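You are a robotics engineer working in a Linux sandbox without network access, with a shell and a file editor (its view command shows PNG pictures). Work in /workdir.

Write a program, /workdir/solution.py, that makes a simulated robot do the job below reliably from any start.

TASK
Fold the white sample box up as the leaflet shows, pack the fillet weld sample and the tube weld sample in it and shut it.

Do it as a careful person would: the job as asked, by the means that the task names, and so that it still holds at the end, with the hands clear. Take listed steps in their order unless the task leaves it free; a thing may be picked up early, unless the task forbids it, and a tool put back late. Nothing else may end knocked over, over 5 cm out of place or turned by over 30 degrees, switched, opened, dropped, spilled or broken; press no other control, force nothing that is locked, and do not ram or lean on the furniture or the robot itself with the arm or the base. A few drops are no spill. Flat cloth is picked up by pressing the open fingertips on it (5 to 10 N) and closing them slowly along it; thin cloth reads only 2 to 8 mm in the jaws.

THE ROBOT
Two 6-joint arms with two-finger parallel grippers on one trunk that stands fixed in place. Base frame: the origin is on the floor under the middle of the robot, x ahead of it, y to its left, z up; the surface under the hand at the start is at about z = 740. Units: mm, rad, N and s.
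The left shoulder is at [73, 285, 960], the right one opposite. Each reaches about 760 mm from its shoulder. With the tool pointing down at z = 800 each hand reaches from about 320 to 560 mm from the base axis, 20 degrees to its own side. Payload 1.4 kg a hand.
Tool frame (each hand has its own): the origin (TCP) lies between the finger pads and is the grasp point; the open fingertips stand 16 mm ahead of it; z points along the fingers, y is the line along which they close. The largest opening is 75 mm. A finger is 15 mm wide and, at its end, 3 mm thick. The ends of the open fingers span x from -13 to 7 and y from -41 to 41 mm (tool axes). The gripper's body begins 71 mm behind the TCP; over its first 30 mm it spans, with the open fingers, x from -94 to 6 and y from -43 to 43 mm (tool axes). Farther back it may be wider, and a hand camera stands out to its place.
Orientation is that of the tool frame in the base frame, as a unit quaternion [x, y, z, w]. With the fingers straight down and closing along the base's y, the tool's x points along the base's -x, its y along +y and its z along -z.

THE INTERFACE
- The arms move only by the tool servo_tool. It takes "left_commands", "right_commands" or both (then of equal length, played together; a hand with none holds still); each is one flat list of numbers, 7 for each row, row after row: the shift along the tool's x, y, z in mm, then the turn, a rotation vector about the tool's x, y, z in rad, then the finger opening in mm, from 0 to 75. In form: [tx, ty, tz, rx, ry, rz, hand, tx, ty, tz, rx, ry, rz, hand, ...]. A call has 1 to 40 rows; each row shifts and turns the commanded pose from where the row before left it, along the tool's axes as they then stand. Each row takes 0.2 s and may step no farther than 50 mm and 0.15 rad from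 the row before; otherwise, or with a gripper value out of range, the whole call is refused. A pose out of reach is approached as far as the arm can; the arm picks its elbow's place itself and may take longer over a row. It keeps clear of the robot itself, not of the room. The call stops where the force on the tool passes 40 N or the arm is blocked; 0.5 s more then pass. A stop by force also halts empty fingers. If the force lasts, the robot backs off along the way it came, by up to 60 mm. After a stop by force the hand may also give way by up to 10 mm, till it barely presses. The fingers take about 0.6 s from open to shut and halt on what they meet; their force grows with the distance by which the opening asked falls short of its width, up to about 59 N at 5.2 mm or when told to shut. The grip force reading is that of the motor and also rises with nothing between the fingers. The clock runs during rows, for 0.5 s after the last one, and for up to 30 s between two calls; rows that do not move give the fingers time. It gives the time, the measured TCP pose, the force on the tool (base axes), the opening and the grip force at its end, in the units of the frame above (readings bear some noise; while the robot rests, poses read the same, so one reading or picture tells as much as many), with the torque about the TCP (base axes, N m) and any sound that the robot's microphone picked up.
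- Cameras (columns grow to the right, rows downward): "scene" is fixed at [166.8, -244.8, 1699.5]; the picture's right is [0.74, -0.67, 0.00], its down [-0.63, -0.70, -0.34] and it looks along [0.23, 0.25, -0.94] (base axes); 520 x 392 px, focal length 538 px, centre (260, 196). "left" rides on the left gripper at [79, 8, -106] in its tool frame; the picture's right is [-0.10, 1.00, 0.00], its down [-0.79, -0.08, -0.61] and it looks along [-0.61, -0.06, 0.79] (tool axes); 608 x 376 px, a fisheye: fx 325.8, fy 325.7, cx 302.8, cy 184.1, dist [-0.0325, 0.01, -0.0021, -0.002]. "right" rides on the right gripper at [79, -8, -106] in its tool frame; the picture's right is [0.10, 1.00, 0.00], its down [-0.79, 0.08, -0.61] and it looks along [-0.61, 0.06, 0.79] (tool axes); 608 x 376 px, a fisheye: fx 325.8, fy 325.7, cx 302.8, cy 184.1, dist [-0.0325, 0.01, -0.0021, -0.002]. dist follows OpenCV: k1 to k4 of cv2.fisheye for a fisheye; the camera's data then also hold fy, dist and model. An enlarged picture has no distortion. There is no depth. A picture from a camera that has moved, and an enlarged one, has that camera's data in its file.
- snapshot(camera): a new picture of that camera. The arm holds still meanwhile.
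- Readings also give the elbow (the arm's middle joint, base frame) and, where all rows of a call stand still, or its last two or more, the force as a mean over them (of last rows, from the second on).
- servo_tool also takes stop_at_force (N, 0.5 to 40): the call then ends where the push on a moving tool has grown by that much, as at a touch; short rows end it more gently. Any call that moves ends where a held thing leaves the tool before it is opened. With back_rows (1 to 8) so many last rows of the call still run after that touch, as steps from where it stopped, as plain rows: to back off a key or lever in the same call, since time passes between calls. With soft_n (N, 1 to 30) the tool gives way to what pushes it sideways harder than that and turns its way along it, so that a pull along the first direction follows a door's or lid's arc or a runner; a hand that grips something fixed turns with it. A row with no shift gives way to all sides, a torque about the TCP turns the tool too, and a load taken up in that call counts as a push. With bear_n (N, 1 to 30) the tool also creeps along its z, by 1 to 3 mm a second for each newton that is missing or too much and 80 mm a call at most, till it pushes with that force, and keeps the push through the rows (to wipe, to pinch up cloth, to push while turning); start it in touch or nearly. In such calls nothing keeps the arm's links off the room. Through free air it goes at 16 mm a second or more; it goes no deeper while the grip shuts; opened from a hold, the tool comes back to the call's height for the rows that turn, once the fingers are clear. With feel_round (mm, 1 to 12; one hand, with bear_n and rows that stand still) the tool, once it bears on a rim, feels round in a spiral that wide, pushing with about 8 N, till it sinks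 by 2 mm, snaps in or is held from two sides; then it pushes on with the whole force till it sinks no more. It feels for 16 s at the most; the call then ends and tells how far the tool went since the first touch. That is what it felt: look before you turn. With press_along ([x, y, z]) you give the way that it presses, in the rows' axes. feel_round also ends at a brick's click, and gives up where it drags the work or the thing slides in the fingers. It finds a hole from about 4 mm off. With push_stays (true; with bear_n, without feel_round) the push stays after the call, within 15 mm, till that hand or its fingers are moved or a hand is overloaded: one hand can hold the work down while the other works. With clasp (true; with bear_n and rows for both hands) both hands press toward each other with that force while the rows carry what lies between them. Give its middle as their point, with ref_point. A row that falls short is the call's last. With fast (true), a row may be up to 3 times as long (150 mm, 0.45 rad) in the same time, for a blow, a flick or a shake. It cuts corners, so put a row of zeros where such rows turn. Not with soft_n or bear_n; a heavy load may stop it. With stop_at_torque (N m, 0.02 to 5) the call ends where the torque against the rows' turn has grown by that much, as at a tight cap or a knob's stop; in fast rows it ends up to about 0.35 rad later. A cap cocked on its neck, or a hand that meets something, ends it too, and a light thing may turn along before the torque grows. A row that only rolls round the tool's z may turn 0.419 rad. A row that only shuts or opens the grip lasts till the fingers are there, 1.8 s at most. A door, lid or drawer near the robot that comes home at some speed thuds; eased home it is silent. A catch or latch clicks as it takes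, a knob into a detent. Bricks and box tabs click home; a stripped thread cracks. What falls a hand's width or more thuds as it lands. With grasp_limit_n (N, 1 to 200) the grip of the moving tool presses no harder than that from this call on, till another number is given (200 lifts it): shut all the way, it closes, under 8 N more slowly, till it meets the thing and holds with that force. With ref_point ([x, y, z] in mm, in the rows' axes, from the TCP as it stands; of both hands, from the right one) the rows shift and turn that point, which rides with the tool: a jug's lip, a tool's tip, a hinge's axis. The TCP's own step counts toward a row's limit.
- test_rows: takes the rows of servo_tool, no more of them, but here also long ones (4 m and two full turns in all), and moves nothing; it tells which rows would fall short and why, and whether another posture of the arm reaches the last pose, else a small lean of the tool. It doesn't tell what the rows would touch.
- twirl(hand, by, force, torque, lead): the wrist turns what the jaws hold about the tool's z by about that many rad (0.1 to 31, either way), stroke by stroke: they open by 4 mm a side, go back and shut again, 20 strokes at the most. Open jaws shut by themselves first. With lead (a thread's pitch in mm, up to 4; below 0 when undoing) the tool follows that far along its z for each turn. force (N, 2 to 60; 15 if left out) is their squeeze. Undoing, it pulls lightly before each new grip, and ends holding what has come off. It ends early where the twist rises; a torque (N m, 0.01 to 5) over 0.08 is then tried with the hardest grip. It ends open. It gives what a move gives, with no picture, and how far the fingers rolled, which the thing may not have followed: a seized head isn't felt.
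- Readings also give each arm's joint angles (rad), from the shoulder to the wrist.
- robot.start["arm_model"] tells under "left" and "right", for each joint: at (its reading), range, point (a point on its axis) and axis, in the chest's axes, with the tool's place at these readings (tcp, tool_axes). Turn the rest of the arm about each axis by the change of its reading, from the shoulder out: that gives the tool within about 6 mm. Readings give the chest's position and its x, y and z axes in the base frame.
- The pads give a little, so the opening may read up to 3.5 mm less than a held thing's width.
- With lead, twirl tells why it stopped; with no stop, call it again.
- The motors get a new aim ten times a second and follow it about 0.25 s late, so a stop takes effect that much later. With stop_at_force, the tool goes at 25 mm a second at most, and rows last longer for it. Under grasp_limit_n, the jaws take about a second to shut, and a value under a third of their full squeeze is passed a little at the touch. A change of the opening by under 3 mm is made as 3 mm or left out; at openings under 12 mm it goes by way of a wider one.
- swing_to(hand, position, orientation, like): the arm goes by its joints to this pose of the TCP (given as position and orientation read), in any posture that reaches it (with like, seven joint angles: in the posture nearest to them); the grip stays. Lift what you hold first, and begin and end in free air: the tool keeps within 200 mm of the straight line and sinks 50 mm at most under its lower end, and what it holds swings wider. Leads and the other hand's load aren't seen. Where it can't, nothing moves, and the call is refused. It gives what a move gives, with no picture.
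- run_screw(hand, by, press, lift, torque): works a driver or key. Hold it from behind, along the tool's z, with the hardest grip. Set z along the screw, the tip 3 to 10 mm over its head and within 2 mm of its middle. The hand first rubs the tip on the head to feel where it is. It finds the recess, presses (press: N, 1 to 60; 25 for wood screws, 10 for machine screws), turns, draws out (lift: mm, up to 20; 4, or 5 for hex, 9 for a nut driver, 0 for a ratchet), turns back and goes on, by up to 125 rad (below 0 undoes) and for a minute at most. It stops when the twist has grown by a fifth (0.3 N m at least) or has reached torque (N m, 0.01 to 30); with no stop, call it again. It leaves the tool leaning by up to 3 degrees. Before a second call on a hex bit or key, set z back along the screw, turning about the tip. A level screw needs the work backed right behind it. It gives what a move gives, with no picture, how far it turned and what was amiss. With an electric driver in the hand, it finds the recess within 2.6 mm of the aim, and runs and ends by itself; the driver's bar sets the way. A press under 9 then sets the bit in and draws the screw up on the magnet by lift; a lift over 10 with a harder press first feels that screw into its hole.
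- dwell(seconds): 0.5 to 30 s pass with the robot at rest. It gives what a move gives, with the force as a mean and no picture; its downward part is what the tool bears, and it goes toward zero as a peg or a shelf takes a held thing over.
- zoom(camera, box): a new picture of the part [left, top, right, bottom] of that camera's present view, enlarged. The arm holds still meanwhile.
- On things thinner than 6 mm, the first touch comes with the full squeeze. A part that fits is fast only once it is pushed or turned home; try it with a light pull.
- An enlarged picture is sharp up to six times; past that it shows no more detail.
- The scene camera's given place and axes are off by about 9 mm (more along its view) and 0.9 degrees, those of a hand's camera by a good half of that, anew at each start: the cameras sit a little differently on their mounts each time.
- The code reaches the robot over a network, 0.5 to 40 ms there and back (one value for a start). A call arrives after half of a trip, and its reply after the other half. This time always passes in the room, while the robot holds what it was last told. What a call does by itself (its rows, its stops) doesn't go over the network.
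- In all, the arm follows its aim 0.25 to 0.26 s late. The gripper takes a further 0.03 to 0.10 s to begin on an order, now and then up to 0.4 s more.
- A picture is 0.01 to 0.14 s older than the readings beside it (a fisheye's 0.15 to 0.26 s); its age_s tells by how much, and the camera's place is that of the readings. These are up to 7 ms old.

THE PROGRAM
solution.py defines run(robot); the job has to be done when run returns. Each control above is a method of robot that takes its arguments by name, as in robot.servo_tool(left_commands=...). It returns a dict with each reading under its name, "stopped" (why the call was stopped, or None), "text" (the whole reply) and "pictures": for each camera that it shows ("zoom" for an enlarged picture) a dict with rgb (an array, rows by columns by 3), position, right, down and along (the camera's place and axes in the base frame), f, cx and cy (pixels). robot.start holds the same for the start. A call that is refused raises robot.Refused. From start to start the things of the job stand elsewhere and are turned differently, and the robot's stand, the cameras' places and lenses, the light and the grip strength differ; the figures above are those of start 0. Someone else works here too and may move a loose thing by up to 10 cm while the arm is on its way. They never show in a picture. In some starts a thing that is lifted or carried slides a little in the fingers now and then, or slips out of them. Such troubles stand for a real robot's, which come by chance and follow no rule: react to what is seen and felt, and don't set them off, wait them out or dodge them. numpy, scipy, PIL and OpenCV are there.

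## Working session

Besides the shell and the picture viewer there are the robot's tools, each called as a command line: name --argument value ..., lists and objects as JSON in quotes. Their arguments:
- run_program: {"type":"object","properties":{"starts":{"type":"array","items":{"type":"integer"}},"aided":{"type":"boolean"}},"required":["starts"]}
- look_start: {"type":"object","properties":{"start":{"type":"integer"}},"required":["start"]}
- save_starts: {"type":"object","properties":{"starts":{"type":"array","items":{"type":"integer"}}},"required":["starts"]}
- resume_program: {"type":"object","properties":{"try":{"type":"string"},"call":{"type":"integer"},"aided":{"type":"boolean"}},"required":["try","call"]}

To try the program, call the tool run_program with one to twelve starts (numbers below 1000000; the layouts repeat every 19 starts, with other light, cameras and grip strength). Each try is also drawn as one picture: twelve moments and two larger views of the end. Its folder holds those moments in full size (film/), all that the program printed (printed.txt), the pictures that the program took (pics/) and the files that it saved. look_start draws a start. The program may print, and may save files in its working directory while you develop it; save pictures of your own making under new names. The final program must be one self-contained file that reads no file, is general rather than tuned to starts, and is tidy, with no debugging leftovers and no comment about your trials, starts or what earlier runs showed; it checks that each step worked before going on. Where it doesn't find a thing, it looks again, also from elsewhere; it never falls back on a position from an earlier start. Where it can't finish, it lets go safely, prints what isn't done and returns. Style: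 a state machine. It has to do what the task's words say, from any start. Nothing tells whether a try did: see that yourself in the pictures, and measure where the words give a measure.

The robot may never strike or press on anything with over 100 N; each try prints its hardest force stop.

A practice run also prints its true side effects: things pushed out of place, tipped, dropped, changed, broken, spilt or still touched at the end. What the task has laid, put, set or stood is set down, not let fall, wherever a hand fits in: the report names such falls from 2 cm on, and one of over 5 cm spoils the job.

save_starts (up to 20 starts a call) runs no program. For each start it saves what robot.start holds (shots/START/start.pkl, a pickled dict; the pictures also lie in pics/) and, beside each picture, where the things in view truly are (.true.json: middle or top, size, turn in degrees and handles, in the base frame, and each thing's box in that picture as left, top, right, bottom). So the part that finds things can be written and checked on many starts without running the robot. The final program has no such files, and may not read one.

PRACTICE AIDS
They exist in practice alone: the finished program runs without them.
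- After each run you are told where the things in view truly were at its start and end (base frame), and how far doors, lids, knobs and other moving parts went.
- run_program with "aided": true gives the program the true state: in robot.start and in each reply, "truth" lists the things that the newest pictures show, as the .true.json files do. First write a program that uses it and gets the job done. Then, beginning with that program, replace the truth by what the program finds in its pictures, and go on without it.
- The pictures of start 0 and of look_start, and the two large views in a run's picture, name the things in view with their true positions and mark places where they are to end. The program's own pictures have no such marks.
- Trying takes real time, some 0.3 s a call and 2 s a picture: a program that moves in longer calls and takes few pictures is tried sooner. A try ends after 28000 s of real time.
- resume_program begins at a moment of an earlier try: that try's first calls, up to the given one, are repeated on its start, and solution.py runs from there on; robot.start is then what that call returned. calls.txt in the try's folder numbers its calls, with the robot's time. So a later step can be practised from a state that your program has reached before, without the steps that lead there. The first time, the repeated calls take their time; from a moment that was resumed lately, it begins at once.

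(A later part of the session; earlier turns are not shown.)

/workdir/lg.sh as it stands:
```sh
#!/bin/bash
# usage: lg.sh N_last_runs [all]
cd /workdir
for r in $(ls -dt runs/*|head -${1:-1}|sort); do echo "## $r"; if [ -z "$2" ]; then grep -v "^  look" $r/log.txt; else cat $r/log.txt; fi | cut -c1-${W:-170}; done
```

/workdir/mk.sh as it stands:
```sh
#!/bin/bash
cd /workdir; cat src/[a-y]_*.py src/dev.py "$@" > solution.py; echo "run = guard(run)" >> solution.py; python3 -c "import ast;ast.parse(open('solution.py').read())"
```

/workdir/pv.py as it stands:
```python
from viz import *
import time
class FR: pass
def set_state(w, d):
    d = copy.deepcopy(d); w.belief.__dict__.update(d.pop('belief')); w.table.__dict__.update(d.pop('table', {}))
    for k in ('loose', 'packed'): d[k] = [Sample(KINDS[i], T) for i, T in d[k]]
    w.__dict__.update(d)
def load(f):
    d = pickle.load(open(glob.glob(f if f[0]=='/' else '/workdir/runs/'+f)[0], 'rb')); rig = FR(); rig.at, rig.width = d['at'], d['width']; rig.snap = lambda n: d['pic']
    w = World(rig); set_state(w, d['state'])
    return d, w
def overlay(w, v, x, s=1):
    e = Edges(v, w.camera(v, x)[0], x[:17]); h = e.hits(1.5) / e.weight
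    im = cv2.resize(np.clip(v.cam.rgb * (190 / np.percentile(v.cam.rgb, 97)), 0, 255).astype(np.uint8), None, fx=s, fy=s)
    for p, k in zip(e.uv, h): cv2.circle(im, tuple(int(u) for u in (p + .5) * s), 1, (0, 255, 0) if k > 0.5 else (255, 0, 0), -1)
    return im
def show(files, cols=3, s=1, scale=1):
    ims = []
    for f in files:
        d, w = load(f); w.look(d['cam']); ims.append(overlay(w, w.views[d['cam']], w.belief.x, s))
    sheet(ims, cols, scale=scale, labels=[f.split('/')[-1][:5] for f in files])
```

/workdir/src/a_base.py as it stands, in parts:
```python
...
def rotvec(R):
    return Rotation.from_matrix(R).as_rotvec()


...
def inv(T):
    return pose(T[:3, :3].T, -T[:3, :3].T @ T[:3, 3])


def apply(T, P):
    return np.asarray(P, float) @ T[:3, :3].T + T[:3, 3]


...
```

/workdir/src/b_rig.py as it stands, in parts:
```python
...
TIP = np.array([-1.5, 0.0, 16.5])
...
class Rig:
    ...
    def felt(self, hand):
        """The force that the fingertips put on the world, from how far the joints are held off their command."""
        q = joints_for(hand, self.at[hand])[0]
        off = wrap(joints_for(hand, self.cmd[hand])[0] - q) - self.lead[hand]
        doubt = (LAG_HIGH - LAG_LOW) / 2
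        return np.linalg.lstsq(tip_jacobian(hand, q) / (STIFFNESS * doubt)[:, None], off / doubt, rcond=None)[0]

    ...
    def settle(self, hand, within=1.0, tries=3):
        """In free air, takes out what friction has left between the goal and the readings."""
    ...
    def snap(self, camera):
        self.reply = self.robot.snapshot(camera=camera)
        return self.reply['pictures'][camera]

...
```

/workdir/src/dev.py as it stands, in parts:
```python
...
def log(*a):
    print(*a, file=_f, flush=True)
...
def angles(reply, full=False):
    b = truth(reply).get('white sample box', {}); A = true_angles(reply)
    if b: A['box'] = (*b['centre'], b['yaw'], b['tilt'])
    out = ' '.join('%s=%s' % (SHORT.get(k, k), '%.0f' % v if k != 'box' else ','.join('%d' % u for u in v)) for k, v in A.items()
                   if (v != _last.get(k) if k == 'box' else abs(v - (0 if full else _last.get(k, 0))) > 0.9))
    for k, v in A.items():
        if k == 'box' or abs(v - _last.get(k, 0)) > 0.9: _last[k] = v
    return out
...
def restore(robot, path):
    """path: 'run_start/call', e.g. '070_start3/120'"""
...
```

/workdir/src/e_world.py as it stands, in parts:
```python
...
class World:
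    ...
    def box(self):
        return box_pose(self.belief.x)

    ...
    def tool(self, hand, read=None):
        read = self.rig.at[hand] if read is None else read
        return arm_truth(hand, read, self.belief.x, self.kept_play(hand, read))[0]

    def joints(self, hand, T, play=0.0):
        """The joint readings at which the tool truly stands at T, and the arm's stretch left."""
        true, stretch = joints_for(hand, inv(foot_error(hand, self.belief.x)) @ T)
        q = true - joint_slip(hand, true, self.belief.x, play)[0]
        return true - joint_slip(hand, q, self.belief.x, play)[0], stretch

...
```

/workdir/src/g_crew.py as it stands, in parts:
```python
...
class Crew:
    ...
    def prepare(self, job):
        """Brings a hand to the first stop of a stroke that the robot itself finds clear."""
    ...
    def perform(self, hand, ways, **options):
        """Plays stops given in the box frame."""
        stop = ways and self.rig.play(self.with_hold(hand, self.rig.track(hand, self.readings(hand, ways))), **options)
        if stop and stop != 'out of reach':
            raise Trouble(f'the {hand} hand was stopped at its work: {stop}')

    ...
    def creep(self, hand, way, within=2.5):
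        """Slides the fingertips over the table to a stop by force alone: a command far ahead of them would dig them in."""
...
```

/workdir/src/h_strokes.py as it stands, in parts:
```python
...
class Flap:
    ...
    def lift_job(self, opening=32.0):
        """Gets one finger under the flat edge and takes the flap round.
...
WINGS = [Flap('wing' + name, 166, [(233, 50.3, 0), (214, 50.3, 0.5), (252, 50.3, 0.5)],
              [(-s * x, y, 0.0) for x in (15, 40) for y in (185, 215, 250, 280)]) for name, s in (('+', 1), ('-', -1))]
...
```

View /workdir/runs/073_start7/film.png

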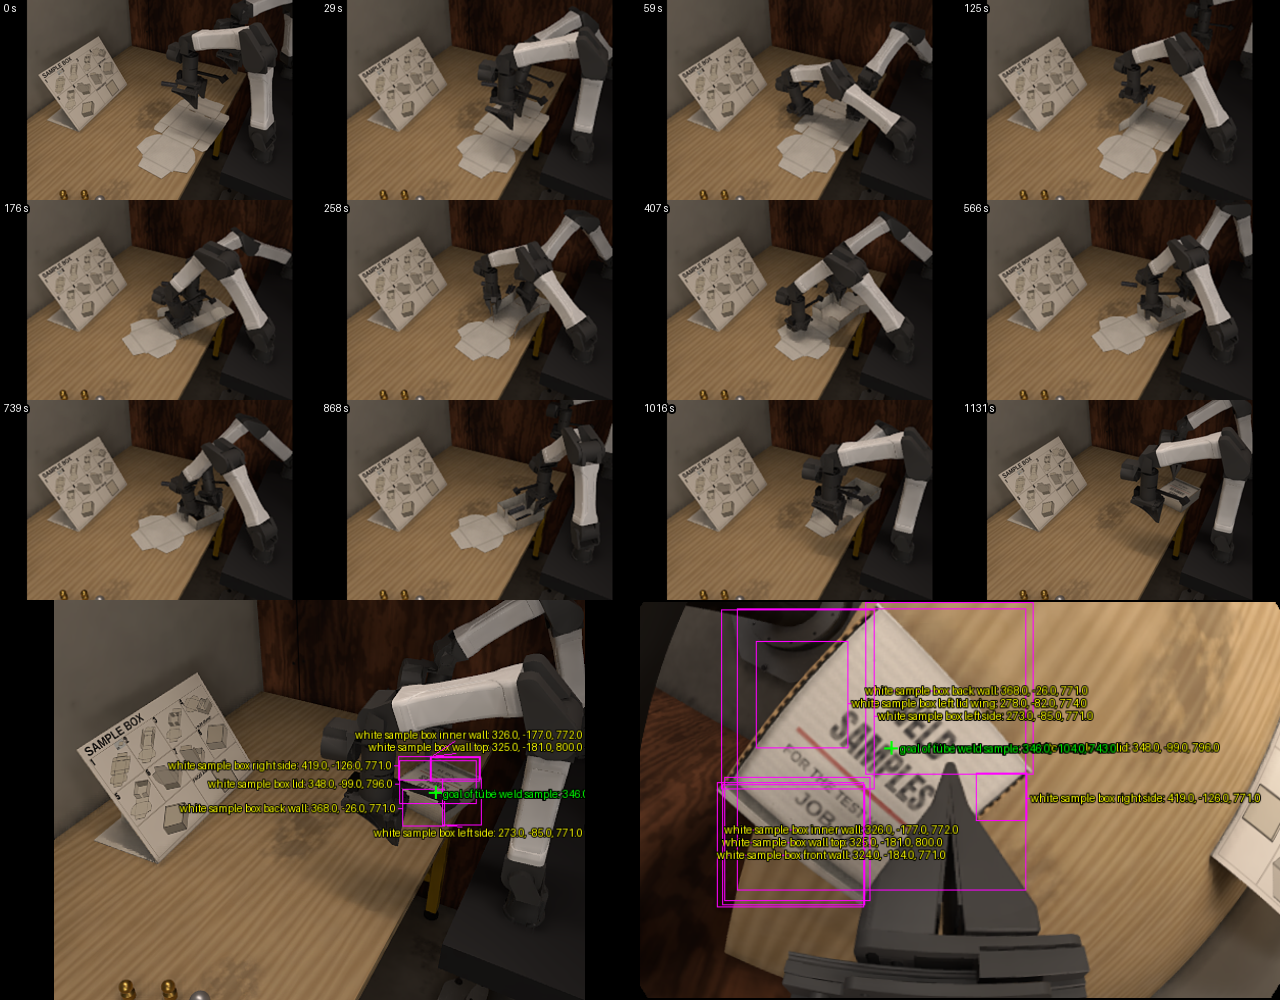

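```bash
cd /workdir; grep -v '^  look' runs/073_start2/log.txt | awk '/roll_front/{n++} n<3 || !/^   \./' | cut -c1-140 | sed 's/  */ /g' | head -120
```

```text
STATE 0 t0 cpu0 survey
STATE 35 t35 cpu5 fold_side side+
 DRAG [400. 175. -0.4]
 -> box=406,159,742,-2,0
 DRAG [375. 35. -2.2]
 -> box=386,53,742,-3,0
 job 64 l z[ -2 0 -10] x[ -2 -10 0] hold [-35 0] z[ 3 0 -10] 
 under: S+=11 box=386,53,741,-2,0 | rise [2 1 5] S+=53 | top [-4 3 0] presses 4 S+=150 be+=-31 fe+=-39
 = S+=88 be+=-15 fe+=-19 box=385,53,741,-2,0 | est S+=88 be+=-15 fe+=-19
STATE 90 t120 cpu12 fold_side side+
 job 94 l z[-2 -3 -9] x[ 1 -9 3] hold [-35 0] z[ 3 0 -10] 
 under: | rise [ 2 -1 0] S+=98 be+=-14 | top [-2 3 -2] presses 4 S+=150 be+=-34 fe+=-42
 = S+=89 be+=-17 fe+=-22 | est fe+=-21
STATE 110 t150 cpu15 fold_side side-
 SHUNT [425. 105. -15.]
 -> S+=88 box=423,105,742,-15,0
 job 134 l z[ 2 0 -10] x[ 2 -10 0] hold [ 5 -30] z[ -2 3 -10] 
 under: S-=10 box=423,105,741,-15,0 | rise [-3 -1 4] S-=53 | top [-5 0 3] presses 4 S-=150 be-=-32 fe-=-40 box=423,104,741,-15,0
 = S-=88 be-=-16 fe-=-20 | est S-=87 be-=-15 fe-=-20
STATE 160 t261 cpu61 fold_side side-
 job 172 l z[ 2 -3 -9] x[-1 -9 3] hold [ 5 -60] z[ 0 0 -10] 
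 under: | rise [-4 -1 -4] S-=100 | top [-7 3 -1] presses 4 S-=152 be-=-39 fe-=-47
 = S-=90 be-=-20 fe-=-25 | est S-=90 be-=-19 fe-=-25
STATE 203 t308 cpu65 turn_ear back ear+
 job 215 l z[ -1 0 -10] x[ 3 10 0] hold [ 30 -170] z[ 0 0 -10] 
 = S+=86 be+=47 box=423,104,742,-15,0 | est S+=86 be+=48
STATE 218 t340 cpu67 squash_ear back ear+
 job 222 l z[ 0 0 -10] x[ 0 -10 0] hold [ 30 -170] z[ 0 0 -10] 
 = S+=83 be+=90 | est be+=91
STATE 226 t359 cpu69 turn_ear back ear-
 job 230 l z[ 1 0 -10] x[ 3 -9 0] hold [ 30 -170] z[ 0 0 -10] 
 = S-=86 be-=56 | est S-=86 be-=56
STATE 233 t374 cpu70 squash_ear back ear-
 job 237 l z[ 0 0 -10] x[ 0 -10 0] hold [ 30 -170] z[ 0 0 -10] 
 = be-=90 | est be-=91
STATE 241 t391 cpu72 turn_ear front ear+
 job 255 r z[ -1 2 -10] x[ 3 -9 -3] hold [ 30 180] z[ 0 0 -10] 
 = fe+=58 | est fe+=59
STATE 258 t426 cpu74 squash_ear front ear+
 job 262 r z[ 0 4 -9] x[ 0 -9 -4] hold [ 30 180] z[ 0 0 -10] 
 = S+=82 fe+=90 | est fe+=92
STATE 266 t443 cpu75 turn_ear front ear-
 job 280 l z[ -1 -2 -10] x[ 4 9 -2] hold [ 30 -170] z[-3 5 -8] 
 = fe-=56 | est fe-=58
STATE 283 t480 cpu78 squash_ear front ear-
 job 287 l z[ 0 -2 -10] x[ 0 10 -2] hold [ 30 -170] z[-3 5 -8] 
 = S-=84 fe-=90 | est fe-=91
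STATE 291 t497 cpu80 fold front
 job 305 r z[ 0 2 -10] x[-10 -2 0] hold [ 0 45] z[ 0 0 -10] 
 under: F=4 T=2 I=2 box=423,104,741,-15,0 | rise [-1 -2 2] F=38 T=11 I=10 | top [0 5 4] F=75 T=8 I=7
 = F=26 T=0 I=1 | est F=27
STATE 321 t543 cpu81 nudge side+
 job 335 l z[ 2 -3 -10] x[ 0 -10 3] hold [-30 -40] z[ 3 -2 -10] 
 = S+=90 | est 
STATE 337 t572 cpu83 roll_front
 job 351 r z[-4 1 -9] x[-9 -1 4] hold [-35 35] z[ 3 -2 -10] 
 . r tip [-47.2 -63.2 61.9] w 66 miss [-1 -1 3] felt [ 0 0 -3] | S-=87 fe-=97 F=90 T=75 I=13
 . r tip [-45.6 -66.1 46.1] w 66 miss [-2 -1 5] felt [ 0 -1 -3] | S-=90 fe-=95 T=93
 . r tip [-46.2 -66.1 46.5] w 66 miss [-2 -1 5] felt [-1 -1 -1] | 
 . r tip [-47.1 -60.7 46.6] w 46 miss [-1 -1 -2] felt [ 0 1 -4] | fe-=91 F=88 T=97
 . r tip [-46.9 -63.5 45. ] w 38 miss [-1 -1 -7] felt [ 0 2 -5] | I=21
 . r tip [-46.6 -64.8 41.7] w 37 miss [-1 0 -4] felt [-1 2 -6] | I=25
 !! call 359 servo_tool stopped in row 3 (right hand): the held thing left the tool; the commanded pose is now the measured one :: stopped
 . r tip [-47.6 -67. 40.5] w 29 miss [-1 -2 -8] felt [ 0 3 -5] | I=37
 . r tip [-47.4 -67.9 35.9] w 29 miss [-1 -1 -3] felt [ 0 3 -7] | I=42
 !! call 362 servo_tool stopped in row 3 (right hand): the held thing left the tool; the commanded pose is now the measured one :: stopped
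 . r tip [-47.6 -70.7 34.8] w 21 miss [ 0 -3 -4] felt [ 0 3 -3] | fe-=90 F=89 I=58
 . r tip [-48.9 -74.3 32. ] w 18 miss [ 0 -2 -10] felt [-3 1 -9] | T=96 I=65
 . r tip [-50.9 -75.2 30.5] w 18 miss [ 2 -1 -8] felt [ -6 0 -13] | 
 . r tip [-51. -75.1 30.5] w 18 miss [ 2 -1 -8] felt [ -6 0 -13] | I=66
 . r tip [-52.7 -76.7 28.8] w 18 miss [ 4 0 -7] felt [ -7 -1 -14] | T=95 I=67
 . r tip [-52.8 -76.7 28.9] w 18 miss [ 3 0 -7] felt [ -7 -1 -15] | 
 . r tip [-50.1 -74.3 32.3] w 18 miss [ 1 -2 -10] felt [ -5 0 -13] | I=68
 . r tip [-51.2 -74.9 30.9] w 18 miss [ 2 -1 -9] felt [ -6 0 -15] | T=94 box=423,104,741,-16,0
 . r tip [-51.3 -75.1 30.9] w 18 miss [ 2 -1 -9] felt [ -6 0 -15] | 
 . r tip [-53. -76.5 28.9] w 17 miss [ 4 0 -7] felt [ -7 -1 -15] | I=69
 . r tip [-53.2 -76.6 28.9] w 18 miss [ 4 0 -7] felt [ -7 -1 -15] | T=93
 . r tip [-50.5 -74.6 32.4] w 18 miss [ 1 -2 -10] felt [ -5 0 -13] | I=70
 . r tip [-51.6 -75. 30.7] w 18 miss [ 2 -1 -8] felt [ -6 -1 -15] | 
 . r tip [-51.7 -75.2 30.7] w 17 miss [ 2 -1 -8] felt [ -6 -1 -15] | 
 . r tip [-53.6 -76.6 29.3] w 17 miss [ 4 0 -7] felt [ -7 -1 -15] | T=92 I=71
 . r tip [-53.6 -76.6 29.4] w 17 miss [ 4 0 -7] felt [ -7 -1 -15] | 
 . r tip [-49.4 -80.7 89.9] w 66 miss [ 1 -2 6] felt [ 0 -1 0] | fe+=89 F=51 T=57 I=41 box=422,104,741,-16,0
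 = box=422,104,742,-16,0 | est S+=90 S-=90 fe+=87 fe-=88 F=52 T=51 I=48
STATE 398 t678 cpu91 roll_front
 job 407 r z[-4 1 -9] x[-9 -1 4] hold [-35 35] z[ 3 -2 -10] 
 . r tip [-50.1 -67.5 50.8] w 66 miss [ 2 -5 0] felt [1 1 0] | F=70 box=422,104,741,-16,0
 . r tip [-48.9 -72.7 34.9] w 66 miss [ 1 5 17] felt [ 1 0 -1] | F=63 T=60
 . r tip [-51.4 -67. 40.1] w 66 miss [ 3 0 12] felt [1 0 3] | F=69 T=57
 . r tip [-52. -63.3 45.9] w 66 miss [ 4 -4 6] felt [1 0 4] | F=73
 . r tip [-51.9 -67.6 41.3] w 58 miss [4 6 4] felt [ 1 2 -4] | F=72 T=7 I=98
 . r tip [-51.7 -67.6 41.4] w 58 miss [3 6 3] felt [ 1 3 -3] | 
 . r tip [-51.5 -67.1 41.8] w 58 miss [3 5 3] felt [ 2 4 -2] | 
 . r tip [-51.4 -71.4 40.2] w 58 miss [ 3 6 -2] felt [ 0 3 -4] | F=68 T=11
 . r tip [-51.3 -71.4 39.9] w 58 miss [ 3 6 -2] felt [ 1 4 -5] | 
 . r tip [-51.2 -71.5 39.7] w 58 miss [ 3 6 -2] felt [ 1 5 -6] | 
 . r tip [-51.4 -74.5 38.8] w 58 miss [ 3 5 -6] felt [ 0 4 -4] | F=64 T=14
 . r tip [-51. -76.1 37.6] w 58 miss [ 3 7 -4] felt [ 1 5 -6] | F=63 T=16
 . r tip [-50.8 -76.2 37.1] w 58 miss [ 3 7 -4] felt [ 1 6 -8] | 
 . r tip [-51.4 -78.3 37.2] w 58 miss [ 3 5 -6] felt [ 0 4 -3] | F=60 T=19
 . r tip [-51. -79.9 35.5] w 58 miss [ 3 6 -5] felt [ 1 5 -5] | F=58 T=21
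 . r tip [-51.1 -79.9 35. ] w 58 miss [ 3 6 -4] felt [ 1 5 -7] | 
 . r tip [-53.2 -82.4 33.9] w 58 miss [ 4 5 -12] felt [-2 2 -8] | fe+=88 F=56
 . r tip [-54.7 -84. 31.9] w 58 miss [ 6 7 -10] felt [ -5 1 -12] | fe-=88 F=55
 . r tip [-55. -84. 31.9] w 58 miss [ 6 7 -10] felt [ -5 1 -12] | 
 . r tip [-57.3 -86. 30.4] w 58 miss [ 8 9 -8] felt [ -6 1 -14] | 
 . r tip [-57.6 -86.1 30.4] w 58 miss [ 8 9 -8] felt [ -6 1 -14] | 
 . r tip [-55.1 -83.9 33.4] w 58 miss [ 6 7 -11] felt [ -4 1 -13] | 
 . r tip [-56.4 -84.2 31.9] w 58 miss [ 7 8 -10] felt [ -5 1 -14] | 
 . r tip [-56.5 -84.3 31.9] w 58 miss [ 7 8 -10] felt [ -6 1 -14] | 
 . r tip [-58.3 -85.9 30.5] w 58 miss [ 9 9 -8] felt [ -6 1 -15] | 
 . r tip [-58.5 -86.1 30.6] w 58 miss [ 9 10 -8] felt [ -6 1 -15] | F=54
 . r tip [-56. -84. 33.5] w 58 miss [ 7 8 -11] felt [ -4 1 -13] | 
 . r tip [-57.4 -84.7 31.8] w 58 miss [ 8 8 -9] felt [ -6 1 -15] | I=99
 . r tip [-57.5 -84.6 31.8] w 58 miss [ 8 8 -9] felt [ -6 0 -15] | box=422,103,741,-17,0
 . r tip [-59.3 -85.9 30.4] w 58 miss [10 9 -8] felt [ -6 0 -15] | 
 . r tip [-59.4 -85.9 30.4] w 58 miss [10 9 -8] felt [ -6 0 -16] | 
 . r tip [-48.3 -81.9 88.9] w 66 miss [ 0 -1 6] felt [ 0 -1 1] | fe+=90 fe-=90 F=50 T=36 I=59
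 = box=422,104,742,-17,0 | est fe+=89 T=45
STATE 458 t766 cpu98 roll_front
```

```bash
cd /workdir; grep -v '^  look' runs/073_start12/log.txt | cut -c1-150 | sed 's/  */ /g' | grep -v '^ job' | head -150
```

```text
STATE 0 t0 cpu0 survey
STATE 32 t30 cpu4 fold_side side+
 under: S+=10 box=294,55,742,20,0 | rise [2 3 2] S+=51 box=292,55,742,21,0 | top [-4 5 -2] presses 2 S+=160 be+=-76 fe+=-76 box=292,55,741,21,0
 = S+=88 be+=-38 fe+=-38 | est S+=88 be+=-37 fe+=-37
STATE 64 t74 cpu8 fold_side side+
 under: | rise [ 3 -3 -2] S+=99 | top [ 0 4 -2] presses 1 S+=160 be+=-76 fe+=-76
 = S+=92 be+=-40 fe+=-40 | est S+=92 be+=-40 fe+=-40
STATE 81 t97 cpu12 fold_side side-
 SHUNT [375. 0. 30.]
 -> S+=91 box=382,4,742,30,0
 under: S-=9 box=382,4,741,30,0 | rise [-1 0 6] S-=57 | top [-3 -1 4] presses 4 S-=150 be-=-41 fe-=-34
 = S-=88 be-=-20 fe-=-16 | est S-=87 be-=-21 fe-=-15
STATE 135 t208 cpu58 fold_side side-
 under: box=382,5,741,30,0 | rise [ 2 0 -1] S-=105 | top [-1 -1 -2] presses 1 S-=159 be-=-71 fe-=-71
 = S-=91 be-=-34 fe-=-34 | est S-=91 be-=-35 fe-=-29
STATE 164 t249 cpu63 turn_ear back ear+
 = S+=88 be+=47 | est S+=89 be+=48 fe-=-32
STATE 181 t285 cpu66 squash_ear back ear+
 = S+=83 be+=91 | est S+=83 be+=92
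STATE 189 t302 cpu67 turn_ear back ear-
 = S-=88 be-=47 | est S-=88 be-=48
STATE 204 t333 cpu69 squash_ear back ear-
 = S-=77 be-=72 fe-=-31 F=-2 I=1 box=381,4,742,30,1 | est S-=77 be-=72
STATE 223 t371 cpu71 squash_ear back ear-
 = S-=92 be-=92 fe-=-30 F=-1 box=370,-1,742,34,0 | est S-=92 be-=93
STATE 234 t391 cpu72 turn_ear front ear+
 SHUNT [325. 0. 0.]
 -> S+=85 box=339,8,742,1,0
 = S+=84 fe+=68 | est be-=90 fe+=69
STATE 259 t464 cpu93 squash_ear front ear+
 = S+=86 fe+=91 | est S+=86 fe+=91
STATE 275 t497 cpu95 turn_ear front ear-
 SHUNT [375. 0. 0.]
 -> box=389,7,742,1,0
 = S-=87 fe-=57 | est S-=88 fe-=58
STATE 300 t566 cpu113 squash_ear front ear-
 = S-=85 fe-=91 | est S-=85 fe-=91
STATE 308 t585 cpu115 fold front
 under: F=4 T=2 box=389,7,741,1,0 | rise [-1 -3 2] F=38 T=10 I=9 box=389,8,741,1,0 | top [1 3 4] F=74 T=8 I=8
 = F=28 T=1 I=1 | est F=28
STATE 338 t632 cpu117 roll_front
 . r tip [-47.1 -64.9 70.1] w 66 miss [-1 1 -1] felt [ 0 0 -3] | S+=92 S-=86 fe-=96 F=90 T=69 I=15 box=393,9,741,1,0
 . r tip [-45.7 -66.9 57.3] w 66 miss [-2 0 -1] felt [-1 0 -4] | T=71 I=28
 . r tip [-47. -58.7 51.9] w 45 miss [-1 -3 -4] felt [-1 0 -6] | fe-=94 I=37
 . r tip [-46.6 -61.8 47.9] w 38 miss [-1 -3 -8] felt [ 0 2 -5] | I=46
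 . r tip [-45.6 -63.5 34.5] w 38 miss [-2 -2 5] felt [-1 1 -5] | S-=88 fe-=92 T=82 I=53
 . r tip [-46.9 -63.2 34.8] w 38 miss [-1 -2 5] felt [-1 0 -3] | T=82
 . r tip [-46.1 -66.4 33.2] w 29 miss [-2 -3 2] felt [ 0 2 -2] | S-=89 T=91 I=55
 . r tip [-46.9 -70.6 32.2] w 22 miss [-1 -2 0] felt [-1 1 -4] | be+=92 fe+=90 fe-=90 F=89 I=67
 . r tip [-48.1 -74. 29.6] w 16 miss [ 0 -3 -8] felt [ -5 0 -11] | T=85 I=81
 . r tip [-51. -74.8 27.4] w 16 miss [ 2 -1 -6] felt [ -7 0 -15] | T=84 I=83
 . r tip [-50.7 -75.4 27.8] w 14 miss [ 2 0 -6] felt [ -9 0 -18] | T=78 I=91
 . r tip [-51.4 -75.4 26.5] w 14 miss [ 3 0 -5] felt [-10 0 -20] | T=77 I=94
 . r tip [-52.9 -75. 24. ] w 14 miss [ 4 -1 -2] felt [-10 0 -19] | I=94
 . r tip [-50.5 -74.2 26.7] w 15 miss [ 2 -2 -5] felt [ -6 -1 -13] | T=76
 . r tip [-52.6 -74.9 24.3] w 15 miss [ 4 -1 -3] felt [ -8 0 -16] | 
 . r tip [-53. -77.1 24.2] w 10 miss [ 4 1 -2] felt [ -7 0 -15] | T=70 I=109
 . r tip [-53.4 -77.2 23.2] w 10 miss [ 5 1 -1] felt [ -8 0 -17] | F=90
 . r tip [-53.3 -78.5 22.1] w 13 miss [5 2 0] felt [ -8 0 -16] | 
 . r tip [-50.4 -77.7 25.1] w 13 miss [ 2 1 -4] felt [ -5 0 -10] | 
 . r tip [-51.2 -77.7 23.2] w 13 miss [ 3 1 -2] felt [ -7 0 -13] | be+=91
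 . r tip [-51.8 -77.5 22.4] w 9 miss [ 3 1 -1] felt [ -6 0 -13] | T=77 I=104
 . r tip [-53.4 -77.7 21.4] w 9 miss [5 1 0] felt [ -7 0 -14] | 
 !! call 374 servo_tool None :: heard: click, click
 . r tip [-52.9 -79.4 18.8] w 13 miss [5 2 3] felt [ -7 0 -13] | T=90 I=90
 . r tip [-46.8 -84.5 98.6] w 67 miss [-1 2 1] felt [-1 0 0] | T=89 box=393,9,741,0,0
 = | est S+=91 S-=89 F=89 T=88 I=92
STATE 379 t704 cpu120 pack
STATE 409 t749 cpu125 pack
STATE 424 t775 cpu127 fold wing+
 SHUNT [ 350. -105. 0.]
 -> box=369,-96,741,2,0
 = box=369,-96,742,2,0 | est 
STATE 489 t883 cpu146 fold wing+
 = | est 
STATE 539 t944 cpu151 fold wing+
 under: w+=15 | rise [ 2 -1 4] w+=55 | top [-4 0 1] w+=172
 = w+=90 | est w+=90
STATE 559 t969 cpu153 fold wing-
 SHUNT [ 400. -105. 0.]
 -> S+=90 box=407,-101,741,1,0
 under: w-=9 box=407,-101,742,1,0 | rise [ 0 -2 5] w-=57 | top [ 4 -1 1] w-=172
 = w-=91 | est w-=91
STATE 601 t1052 cpu173 fold flap
 under: fl=13 | rise [ 1 -7 5] fl=69 | top [ 1 -9 0] fl=144
 = fl=74 | est fl=75
STATE 643 t1109 cpu176 raise_lid
 under: L=3 box=407,-101,741,1,0 | rise | top [5 0 1] L=-0
 = | est B=2 L=9 w+=85
STATE 665 t1146 cpu177 shut_lid
 = S+=89 be+=103 be-=103 B=8 fl=74 box=414,-107,741,-1,0 | est B=86 L=90 w+=102
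END t1204 cpu181 None S+=89 S-=89 be+=103 be-=103 fe+=90 fe-=90 F=90 T=88 I=91 B=8 w-=91 fl=74
```

```bash
cd /workdir; sed -n '/STATE 424/,/STATE 559/p;/STATE 643/,$p' runs/073_start12/log.txt | cut -c1-150 | sed 's/  */ /g'; cat > exp21.py <<'EOF'


def study(c, w, rig, job, out, pics=True):
    stroke = c.prepare(job)
    hand, (near, edge, walk, *others) = stroke.hand, stroke.phases
    log('q', np.degrees(rig.joints[hand]).round())
    def tp(tag, way):
        f = 1 if (way.T[:3, 1] @ out) > 0 else -1
        P = apply(inv(w.box) @ w.tool(hand), TIP + [0, f * rig.width[hand] / 2, -.5]); W = apply(way.T, TIP + [0, f * way.opening / 2, -.5])
        E = np.degrees(rotvec((inv(w.box) @ w.tool(hand))[:3, :3] @ way.T[:3, :3].T))
        log(tag, 'tip', P, 'off', P - W, 'rot', E.round().astype(int), 'push', way.push, 'felt', (rig.felt(hand) @ w.box[:3, :3]).round().astype(int), angles(rig.reply))
        if pics: rig.snap(hand)
    c.perform(hand, near); rig.settle(hand); tp('near', near[-1])
    c.perform(hand, edge[:1]); tp('down', edge[0])
    n = rig.robot.n; ok = c.creep(hand, edge[1]); tp('edge %s %d' % (ok, rig.robot.n - n), edge[1])
    for k, way in enumerate(walk):
        c.perform(hand, [way]); tp('walk%d' % k, way)
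    return stroke

def run(robot):
    task, c, w, rig = restore(robot, '073_start12/489')
    study(c, w, rig, WINGS[0].lift_job(), WINGS[0].out)
EOF
./mk.sh exp21.py
```

```text
STATE 424 t775 cpu127 fold wing+
 SHUNT [ 350. -105. 0.]
 look 429 l 0.94/109 err [-12 -6 0] 
 look 434 l 0.96/110 err [-14 -6 -1] 
 -> box=369,-96,741,2,0
 look 439 r 0.94/144 err [-14 -6 -1] 
 look 444 l 0.89/176 err [-15 -4 -1] 
 job 445 l z[ -2 0 -10] x[ 2 10 0] hold [-40 185] z[ 3 0 -10] 
 look 461 l 0.98/92 err [-14 -3 -1] 
 job 462 l z[ -2 0 -10] x[ -2 -10 0] hold [-40 185] z[ 3 0 -10] 
 look 476 l 0.91/162 err [-15 -4 -1] 
 job 477 l z[ -2 0 -10] x[ 2 10 0] hold [-40 185] z[ 3 0 -10] 
 look 489 l 0.88/199 err [-13 -2 -1] 
 = box=369,-96,742,2,0 | est 
STATE 489 t883 cpu146 fold wing+
 look 492 l 0.90/172 err [-14 -2 -1] 
 job 493 l z[ -2 0 -10] x[ 2 10 0] hold [-40 185] z[ 3 0 -10] 
 look 509 l 0.99/93 err [-13 -3 -1] 
 job 510 l z[ -2 0 -10] x[ -2 -10 0] hold [-40 185] z[ 3 0 -10] 
 look 524 l 0.92/163 err [-14 -4 -1] 
 job 525 l z[ -2 0 -10] x[ 2 10 0] hold [-40 185] z[ 3 0 -10] 
 look 539 l 0.88/199 err [-13 -2 -1] 
 = | est 
STATE 539 t944 cpu151 fold wing+
 look 542 l 0.91/173 err [-14 -3 -1] 
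 job 543 l z[ -2 0 -10] x[ 2 10 0] hold [-40 185] z[ 3 0 -10] 
 under: w+=15 | rise [ 2 -1 4] w+=55 | top [-4 0 1] w+=172
 look 559 l 0.82/212 err [-13 -3 -1] 
 = w+=90 | est w+=90
STATE 559 t969 cpu153 fold wing-
STATE 643 t1109 cpu176 raise_lid
 look 649 r 0.95/99 err [-14 -6 -1] 
 look 654 l 0.81/197 err [-13 -5 -1] 
 job 655 l z[ 0 -6 -8] x[-10 0 0] hold [ 0 -78] z[ 0 5 -8] 
 under: L=3 box=407,-101,741,1,0 | rise | top [5 0 1] L=-0
 look 665 l 0.77/196 err [-12 -10 -1] L+9 w+-5 
 = | est B=2 L=9 w+=85
STATE 665 t1146 cpu177 shut_lid
 look 668 l 0.65/169 err [-20 11 -1] L+11 w++12 fl-3 
 look 674 r 0.96/102 err [-15 -4 0] B-3 
 look 679 l 0.62/176 err [-22 11 -1] L+11 w++12 
 job 680 l z[ 0 -7 -7] x[-10 0 0] hold [ 0 -78] z[ 0 5 -8] 
 look 701 r 0.89/139 err [-17 -1 -1] be+-12 be--11 B+78 
 look spot tub/tub [-17 -6] -0 fil/fil [-17 -4] -2 | loose 1
 = S+=89 be+=103 be-=103 B=8 fl=74 box=414,-107,741,-1,0 | est B=86 L=90 w+=102
END t1204 cpu181 None S+=89 S-=89 be+=103 be-=103 fe+=90 fe-=90 F=90 T=88 I=91 B=8 w-=91 fl=74
```

resume_program --try "runs/073_start12" --call 489 --aided true

```text
start 12: the program ran to its end; ended at 901 s after 25 calls; force stops 0; side effects: sample box lid is still touched; picture: runs/074_start12/film.png
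truly, at the start (base frame, mm): white sample box middle [295.0, 54.0, 741.0], turned 19.0 degrees; fillet weld sample middle [500.0, -217.0, 749.0], turned 67.0 degrees; white sample box inside top [294.0, 56.0, 743.0], turned 19.0 degrees; tube weld sample middle [545.0, -108.0, 751.0], turned -10.0 degrees; white sample box back wall middle [259.0, 159.0, 741.0], turned to -0.0 degrees (shut 90.0, open 0.0); white sample box right side middle [395.0, 89.0, 741.0], turned to -0.0 degrees (shut 90.0, open 0.0); white sample box right back ear middle [359.0, 191.0, 741.0], turned to 0.0 degrees (shut 90.0, open 0.0); white sample box inner wall middle [353.0, -111.0, 741.0], turned to -0.0 degrees (shut 90.0, open 0.0); white sample box wall top middle [342.0, -81.0, 741.0], turned to -0.0 degrees (shut 90.0, open 0.0); white sample box front wall middle [331.0, -50.0, 741.0], turned to -0.0 degrees (shut 90.0, open 0.0); white sample box left side middle [195.0, 20.0, 741.0], turned to -0.0 degrees (shut 90.0, open 0.0); white sample box left back ear middle [160.0, 121.0, 741.0], turned to 0.0 degrees (shut 90.0, open 0.0); white sample box left front ear middle [231.0, -82.0, 741.0], turned to -0.0 degrees (shut 90.0, open 0.0); white sample box right front ear middle [430.0, -12.0, 741.0], turned to -0.0 degrees (shut 90.0, open 0.0); white sample box lid middle [224.0, 259.0, 741.0], turned to -0.0 degrees (shut 90.0, open 0.0); white sample box right lid wing middle [312.0, 293.0, 741.0], turned to 0.0 degrees (shut 90.0, open 0.0)
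truly, at the end (base frame, mm): white sample box middle [369.0, -96.0, 742.0], turned 2.0 degrees; fillet weld sample middle [328.0, -89.0, 752.0], turned 92.0 degrees; tube weld sample middle [404.0, -94.0, 754.0], turned 93.0 degrees; white sample box right lid wing middle [456.0, 127.0, 742.0], turned to 0.0 degrees (shut 90.0, open 0.0); white sample box lid middle [361.0, 120.0, 741.0], turned to 0.0 degrees (shut 90.0, open 0.0); white sample box left lid wing middle [267.0, 120.0, 742.0], turned to 0.1 degrees (shut 90.0, open 0.0); white sample box back wall middle [365.0, 15.0, 741.0], turned to -0.0 degrees (shut 90.0, open 0.0); white sample box left back ear middle [319.0, -20.0, 771.0], turned to 91.8 degrees (shut 90.0, open 0.0); white sample box lid flap middle [358.0, 221.0, 742.0], turned to 0.1 degrees (shut 90.0, open 0.0); white sample box right back ear middle [413.0, -16.0, 770.0], turned to 90.5 degrees (shut 90.0, open 0.0); white sample box left side middle [292.0, -99.0, 771.0], turned to 89.8 degrees (shut 90.0, open 0.0); white sample box right side middle [445.0, -93.0, 771.0], turned to 91.3 degrees (shut 90.0, open 0.0); white sample box inner wall middle [371.0, -171.0, 771.0], turned to 90.8 degrees (shut 90.0, open 0.0); leaflet middle [764.0, 144.0, 873.0], turned -72.0 degrees; small ball finial middle [466.0, 570.0, 760.0], turned -90.0 degrees; large ball finial middle [396.0, 570.0, 766.0], turned -90.0 degrees
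truly, parts that move: white sample box back wall turns from 90 (shut) to 0 (open) degrees: -0 at the start, -1.9 to 0.6 on the way, -0 at the end; white sample box right side turns from 90 (shut) to 0 (open) degrees: -0 at the start, -0 to 160.5 on the way, 91.3 at the end; white sample box right back ear turns from 90 (shut) to 0 (open) degrees: 0 at the start, -75.9 to 138.4 on the way, 90.5 at the end; white sample box inner wall turns from 90 (shut) to 0 (open) degrees: -0 at the start, -0 to 109.2 on the way, 90.8 at the end; white sample box wall top turns from 90 (shut) to 0 (open) degrees: -0 at the start, -0.2 to 91.6 on the way, 88.5 at the end; white sample box front wall turns from 90 (shut) to 0 (open) degrees: -0 at the start, -2.4 to 90.5 on the way, 89.5 at the end; white sample box left side turns from 90 (shut) to 0 (open) degrees: -0 at the start, -0 to 159 on the way, 89.8 at the end; white sample box left back ear turns from 90 (shut) to 0 (open) degrees: 0 at the start, -70.9 to 118.5 on the way, 91.8 at the end
```

```bash
cd /workdir; ./lg.sh 1 all; cat > fing.py <<'EOF'
import glob, cv2, numpy as np, sys
R = sorted(glob.glob('/workdir/runs/*'))[-1]
n = int(sys.argv[2]) if len(sys.argv) > 2 else 9
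fs = sorted(glob.glob(R + '/pics/*_%s.png' % sys.argv[1]))[-n:]
ims=[cv2.resize(cv2.imread(f)[110:290,190:430],None,fx=1.3,fy=1.3) for f in fs]
ims=[np.clip(i*(220/np.percentile(i,97)),0,255).astype(np.uint8) for i in ims]
while len(ims)%5: ims.append(0*ims[0])
cv2.imwrite('/workdir/tmp/a.png',np.vstack([np.hstack(ims[i:i+5]) for i in range(0,len(ims),5)]))
EOF
python3 fing.py left
```

```text
## runs/074_start12
  look 492 l 0.90/173 err [-14  -2  -1] 
 job 493 l z[ -2   0 -10] x[ 2 10  0] hold [-40 185] z[  3   0 -10] 
q [ 23.  56.  61.  67.  78. -76.]
near tip [125.5 218.7   3.6] off [-2.   0.8 -3.1] rot [0 0 0] push [0. 0. 0.] felt [ 1  0 -2] S+=91 S-=90 be+=90 be-=92 fe-=90 T=88 I=91 box=369,-96,742,2,0
down tip [129.  214.8   1.1] off [ 1.5 -3.2  1.1] rot [-1 -1  0] push [ 0.  0. -1.] felt [ 0  1 -3] 
edge True 1 tip [121.4 216.4   1.4] off [-0.6 -1.5  1.4] rot [0 1 0] push [-3.   0.  -0.7] felt [-2  1 -4] 
walk0 tip [121.7 216.1   1. ] off [-0.3 -1.9  1. ] rot [0 0 0] push [-2.5  0.  -2.5] felt [-2  1 -4] 
walk1 tip [120.9 215.8   1.1] off [-0.1 -2.1  1.1] rot [-1  0  1] push [-4.  0. -2.] felt [-3  1 -3] 
walk2 tip [120.5 216.5   2.8] off [-0.4 -1.4 -0.5] rot [0 0 0] push [-4.5  0.   0. ] felt [-4  0 -2] w+=3
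walk3 tip [ 91.8 220.6   8.5] off [-28.9   2.9   1.9] rot [1 6 1] push [-4.5  0.   2.6] felt [-1  0 -2] w+=0
walk4 tip [ 85.9 220.8   8.6] off [-33.9   3.1   2. ] rot [1 8 1] push [-4.5  0.   2.6] felt [ 0 -1 -2] 
walk5 tip [ 81.9 220.7  14.5] off [-35.8   3.    3.8] rot [1 8 1] push [-4.8  0.   2.7] felt [ 0 -1 -2] 
```

```bash
cd /workdir; cat viz.py | head -20; python3 - <<'EOF'
from pv import *
show(['073_start12/d665*','073_start12/d668*','073_start12/d701*','073_start7/d608*'], 2)
EOF
```

```text
import sys,pickle,glob,re
src=''.join(open(f).read() for f in sorted(glob.glob('/workdir/src/[a-y]_*.py')))
exec(compile(src,'lib','exec'))
np.set_printoptions(precision=1,suppress=True,linewidth=200)
TN={'side+':'right side','side-':'left side','back ear+':'right back ear','back ear-':'left back ear','front ear+':'right front ear','front ear-':'left front ear','front':'front wall','top':'wall top','inner':'inner wall','back':'back wall','lid':'lid','wing+':'right lid wing','wing-':'left lid wing','flap':'lid flap'}
def tstate(th):
    b=th['white sample box']
    return pose(rot([0,0,math.radians(b['yaw'])]),[*b['centre'][:2],740]),{k:th[v]['now'] for k,v in TN.items() if v in th}
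def draw(cam,CB,ang,img=None,col=(0,255,0),s=1):
    """CB: box -> camera"""
    if img is None: img=cv2.resize(cam.rgb,None,fx=s,fy=s,interpolation=cv2.INTER_CUBIC)
    for n,T in panel_poses(ang).items():
        o=np.array(PANELS[n][3]);M=CB@T
        z=1.5*np.sign(inv(M)[2,3])
        pts=np.concatenate([np.linspace(o[i],o[(i+1)%len(o)],12) for i in range(len(o))])
        P=apply(M,np.c_[pts,np.full(len(pts),z)])
        uv=(cam.pixels(P)+.5)*s-.5
        if (P[:,2]>-20).all(): cv2.polylines(img,[np.round(uv*16).astype(np.int32)],True,col,1,cv2.LINE_AA,4)
    return img
def sheet(ims,cols,out='/workdir/tmp/a.png',scale=1,labels=None):
```

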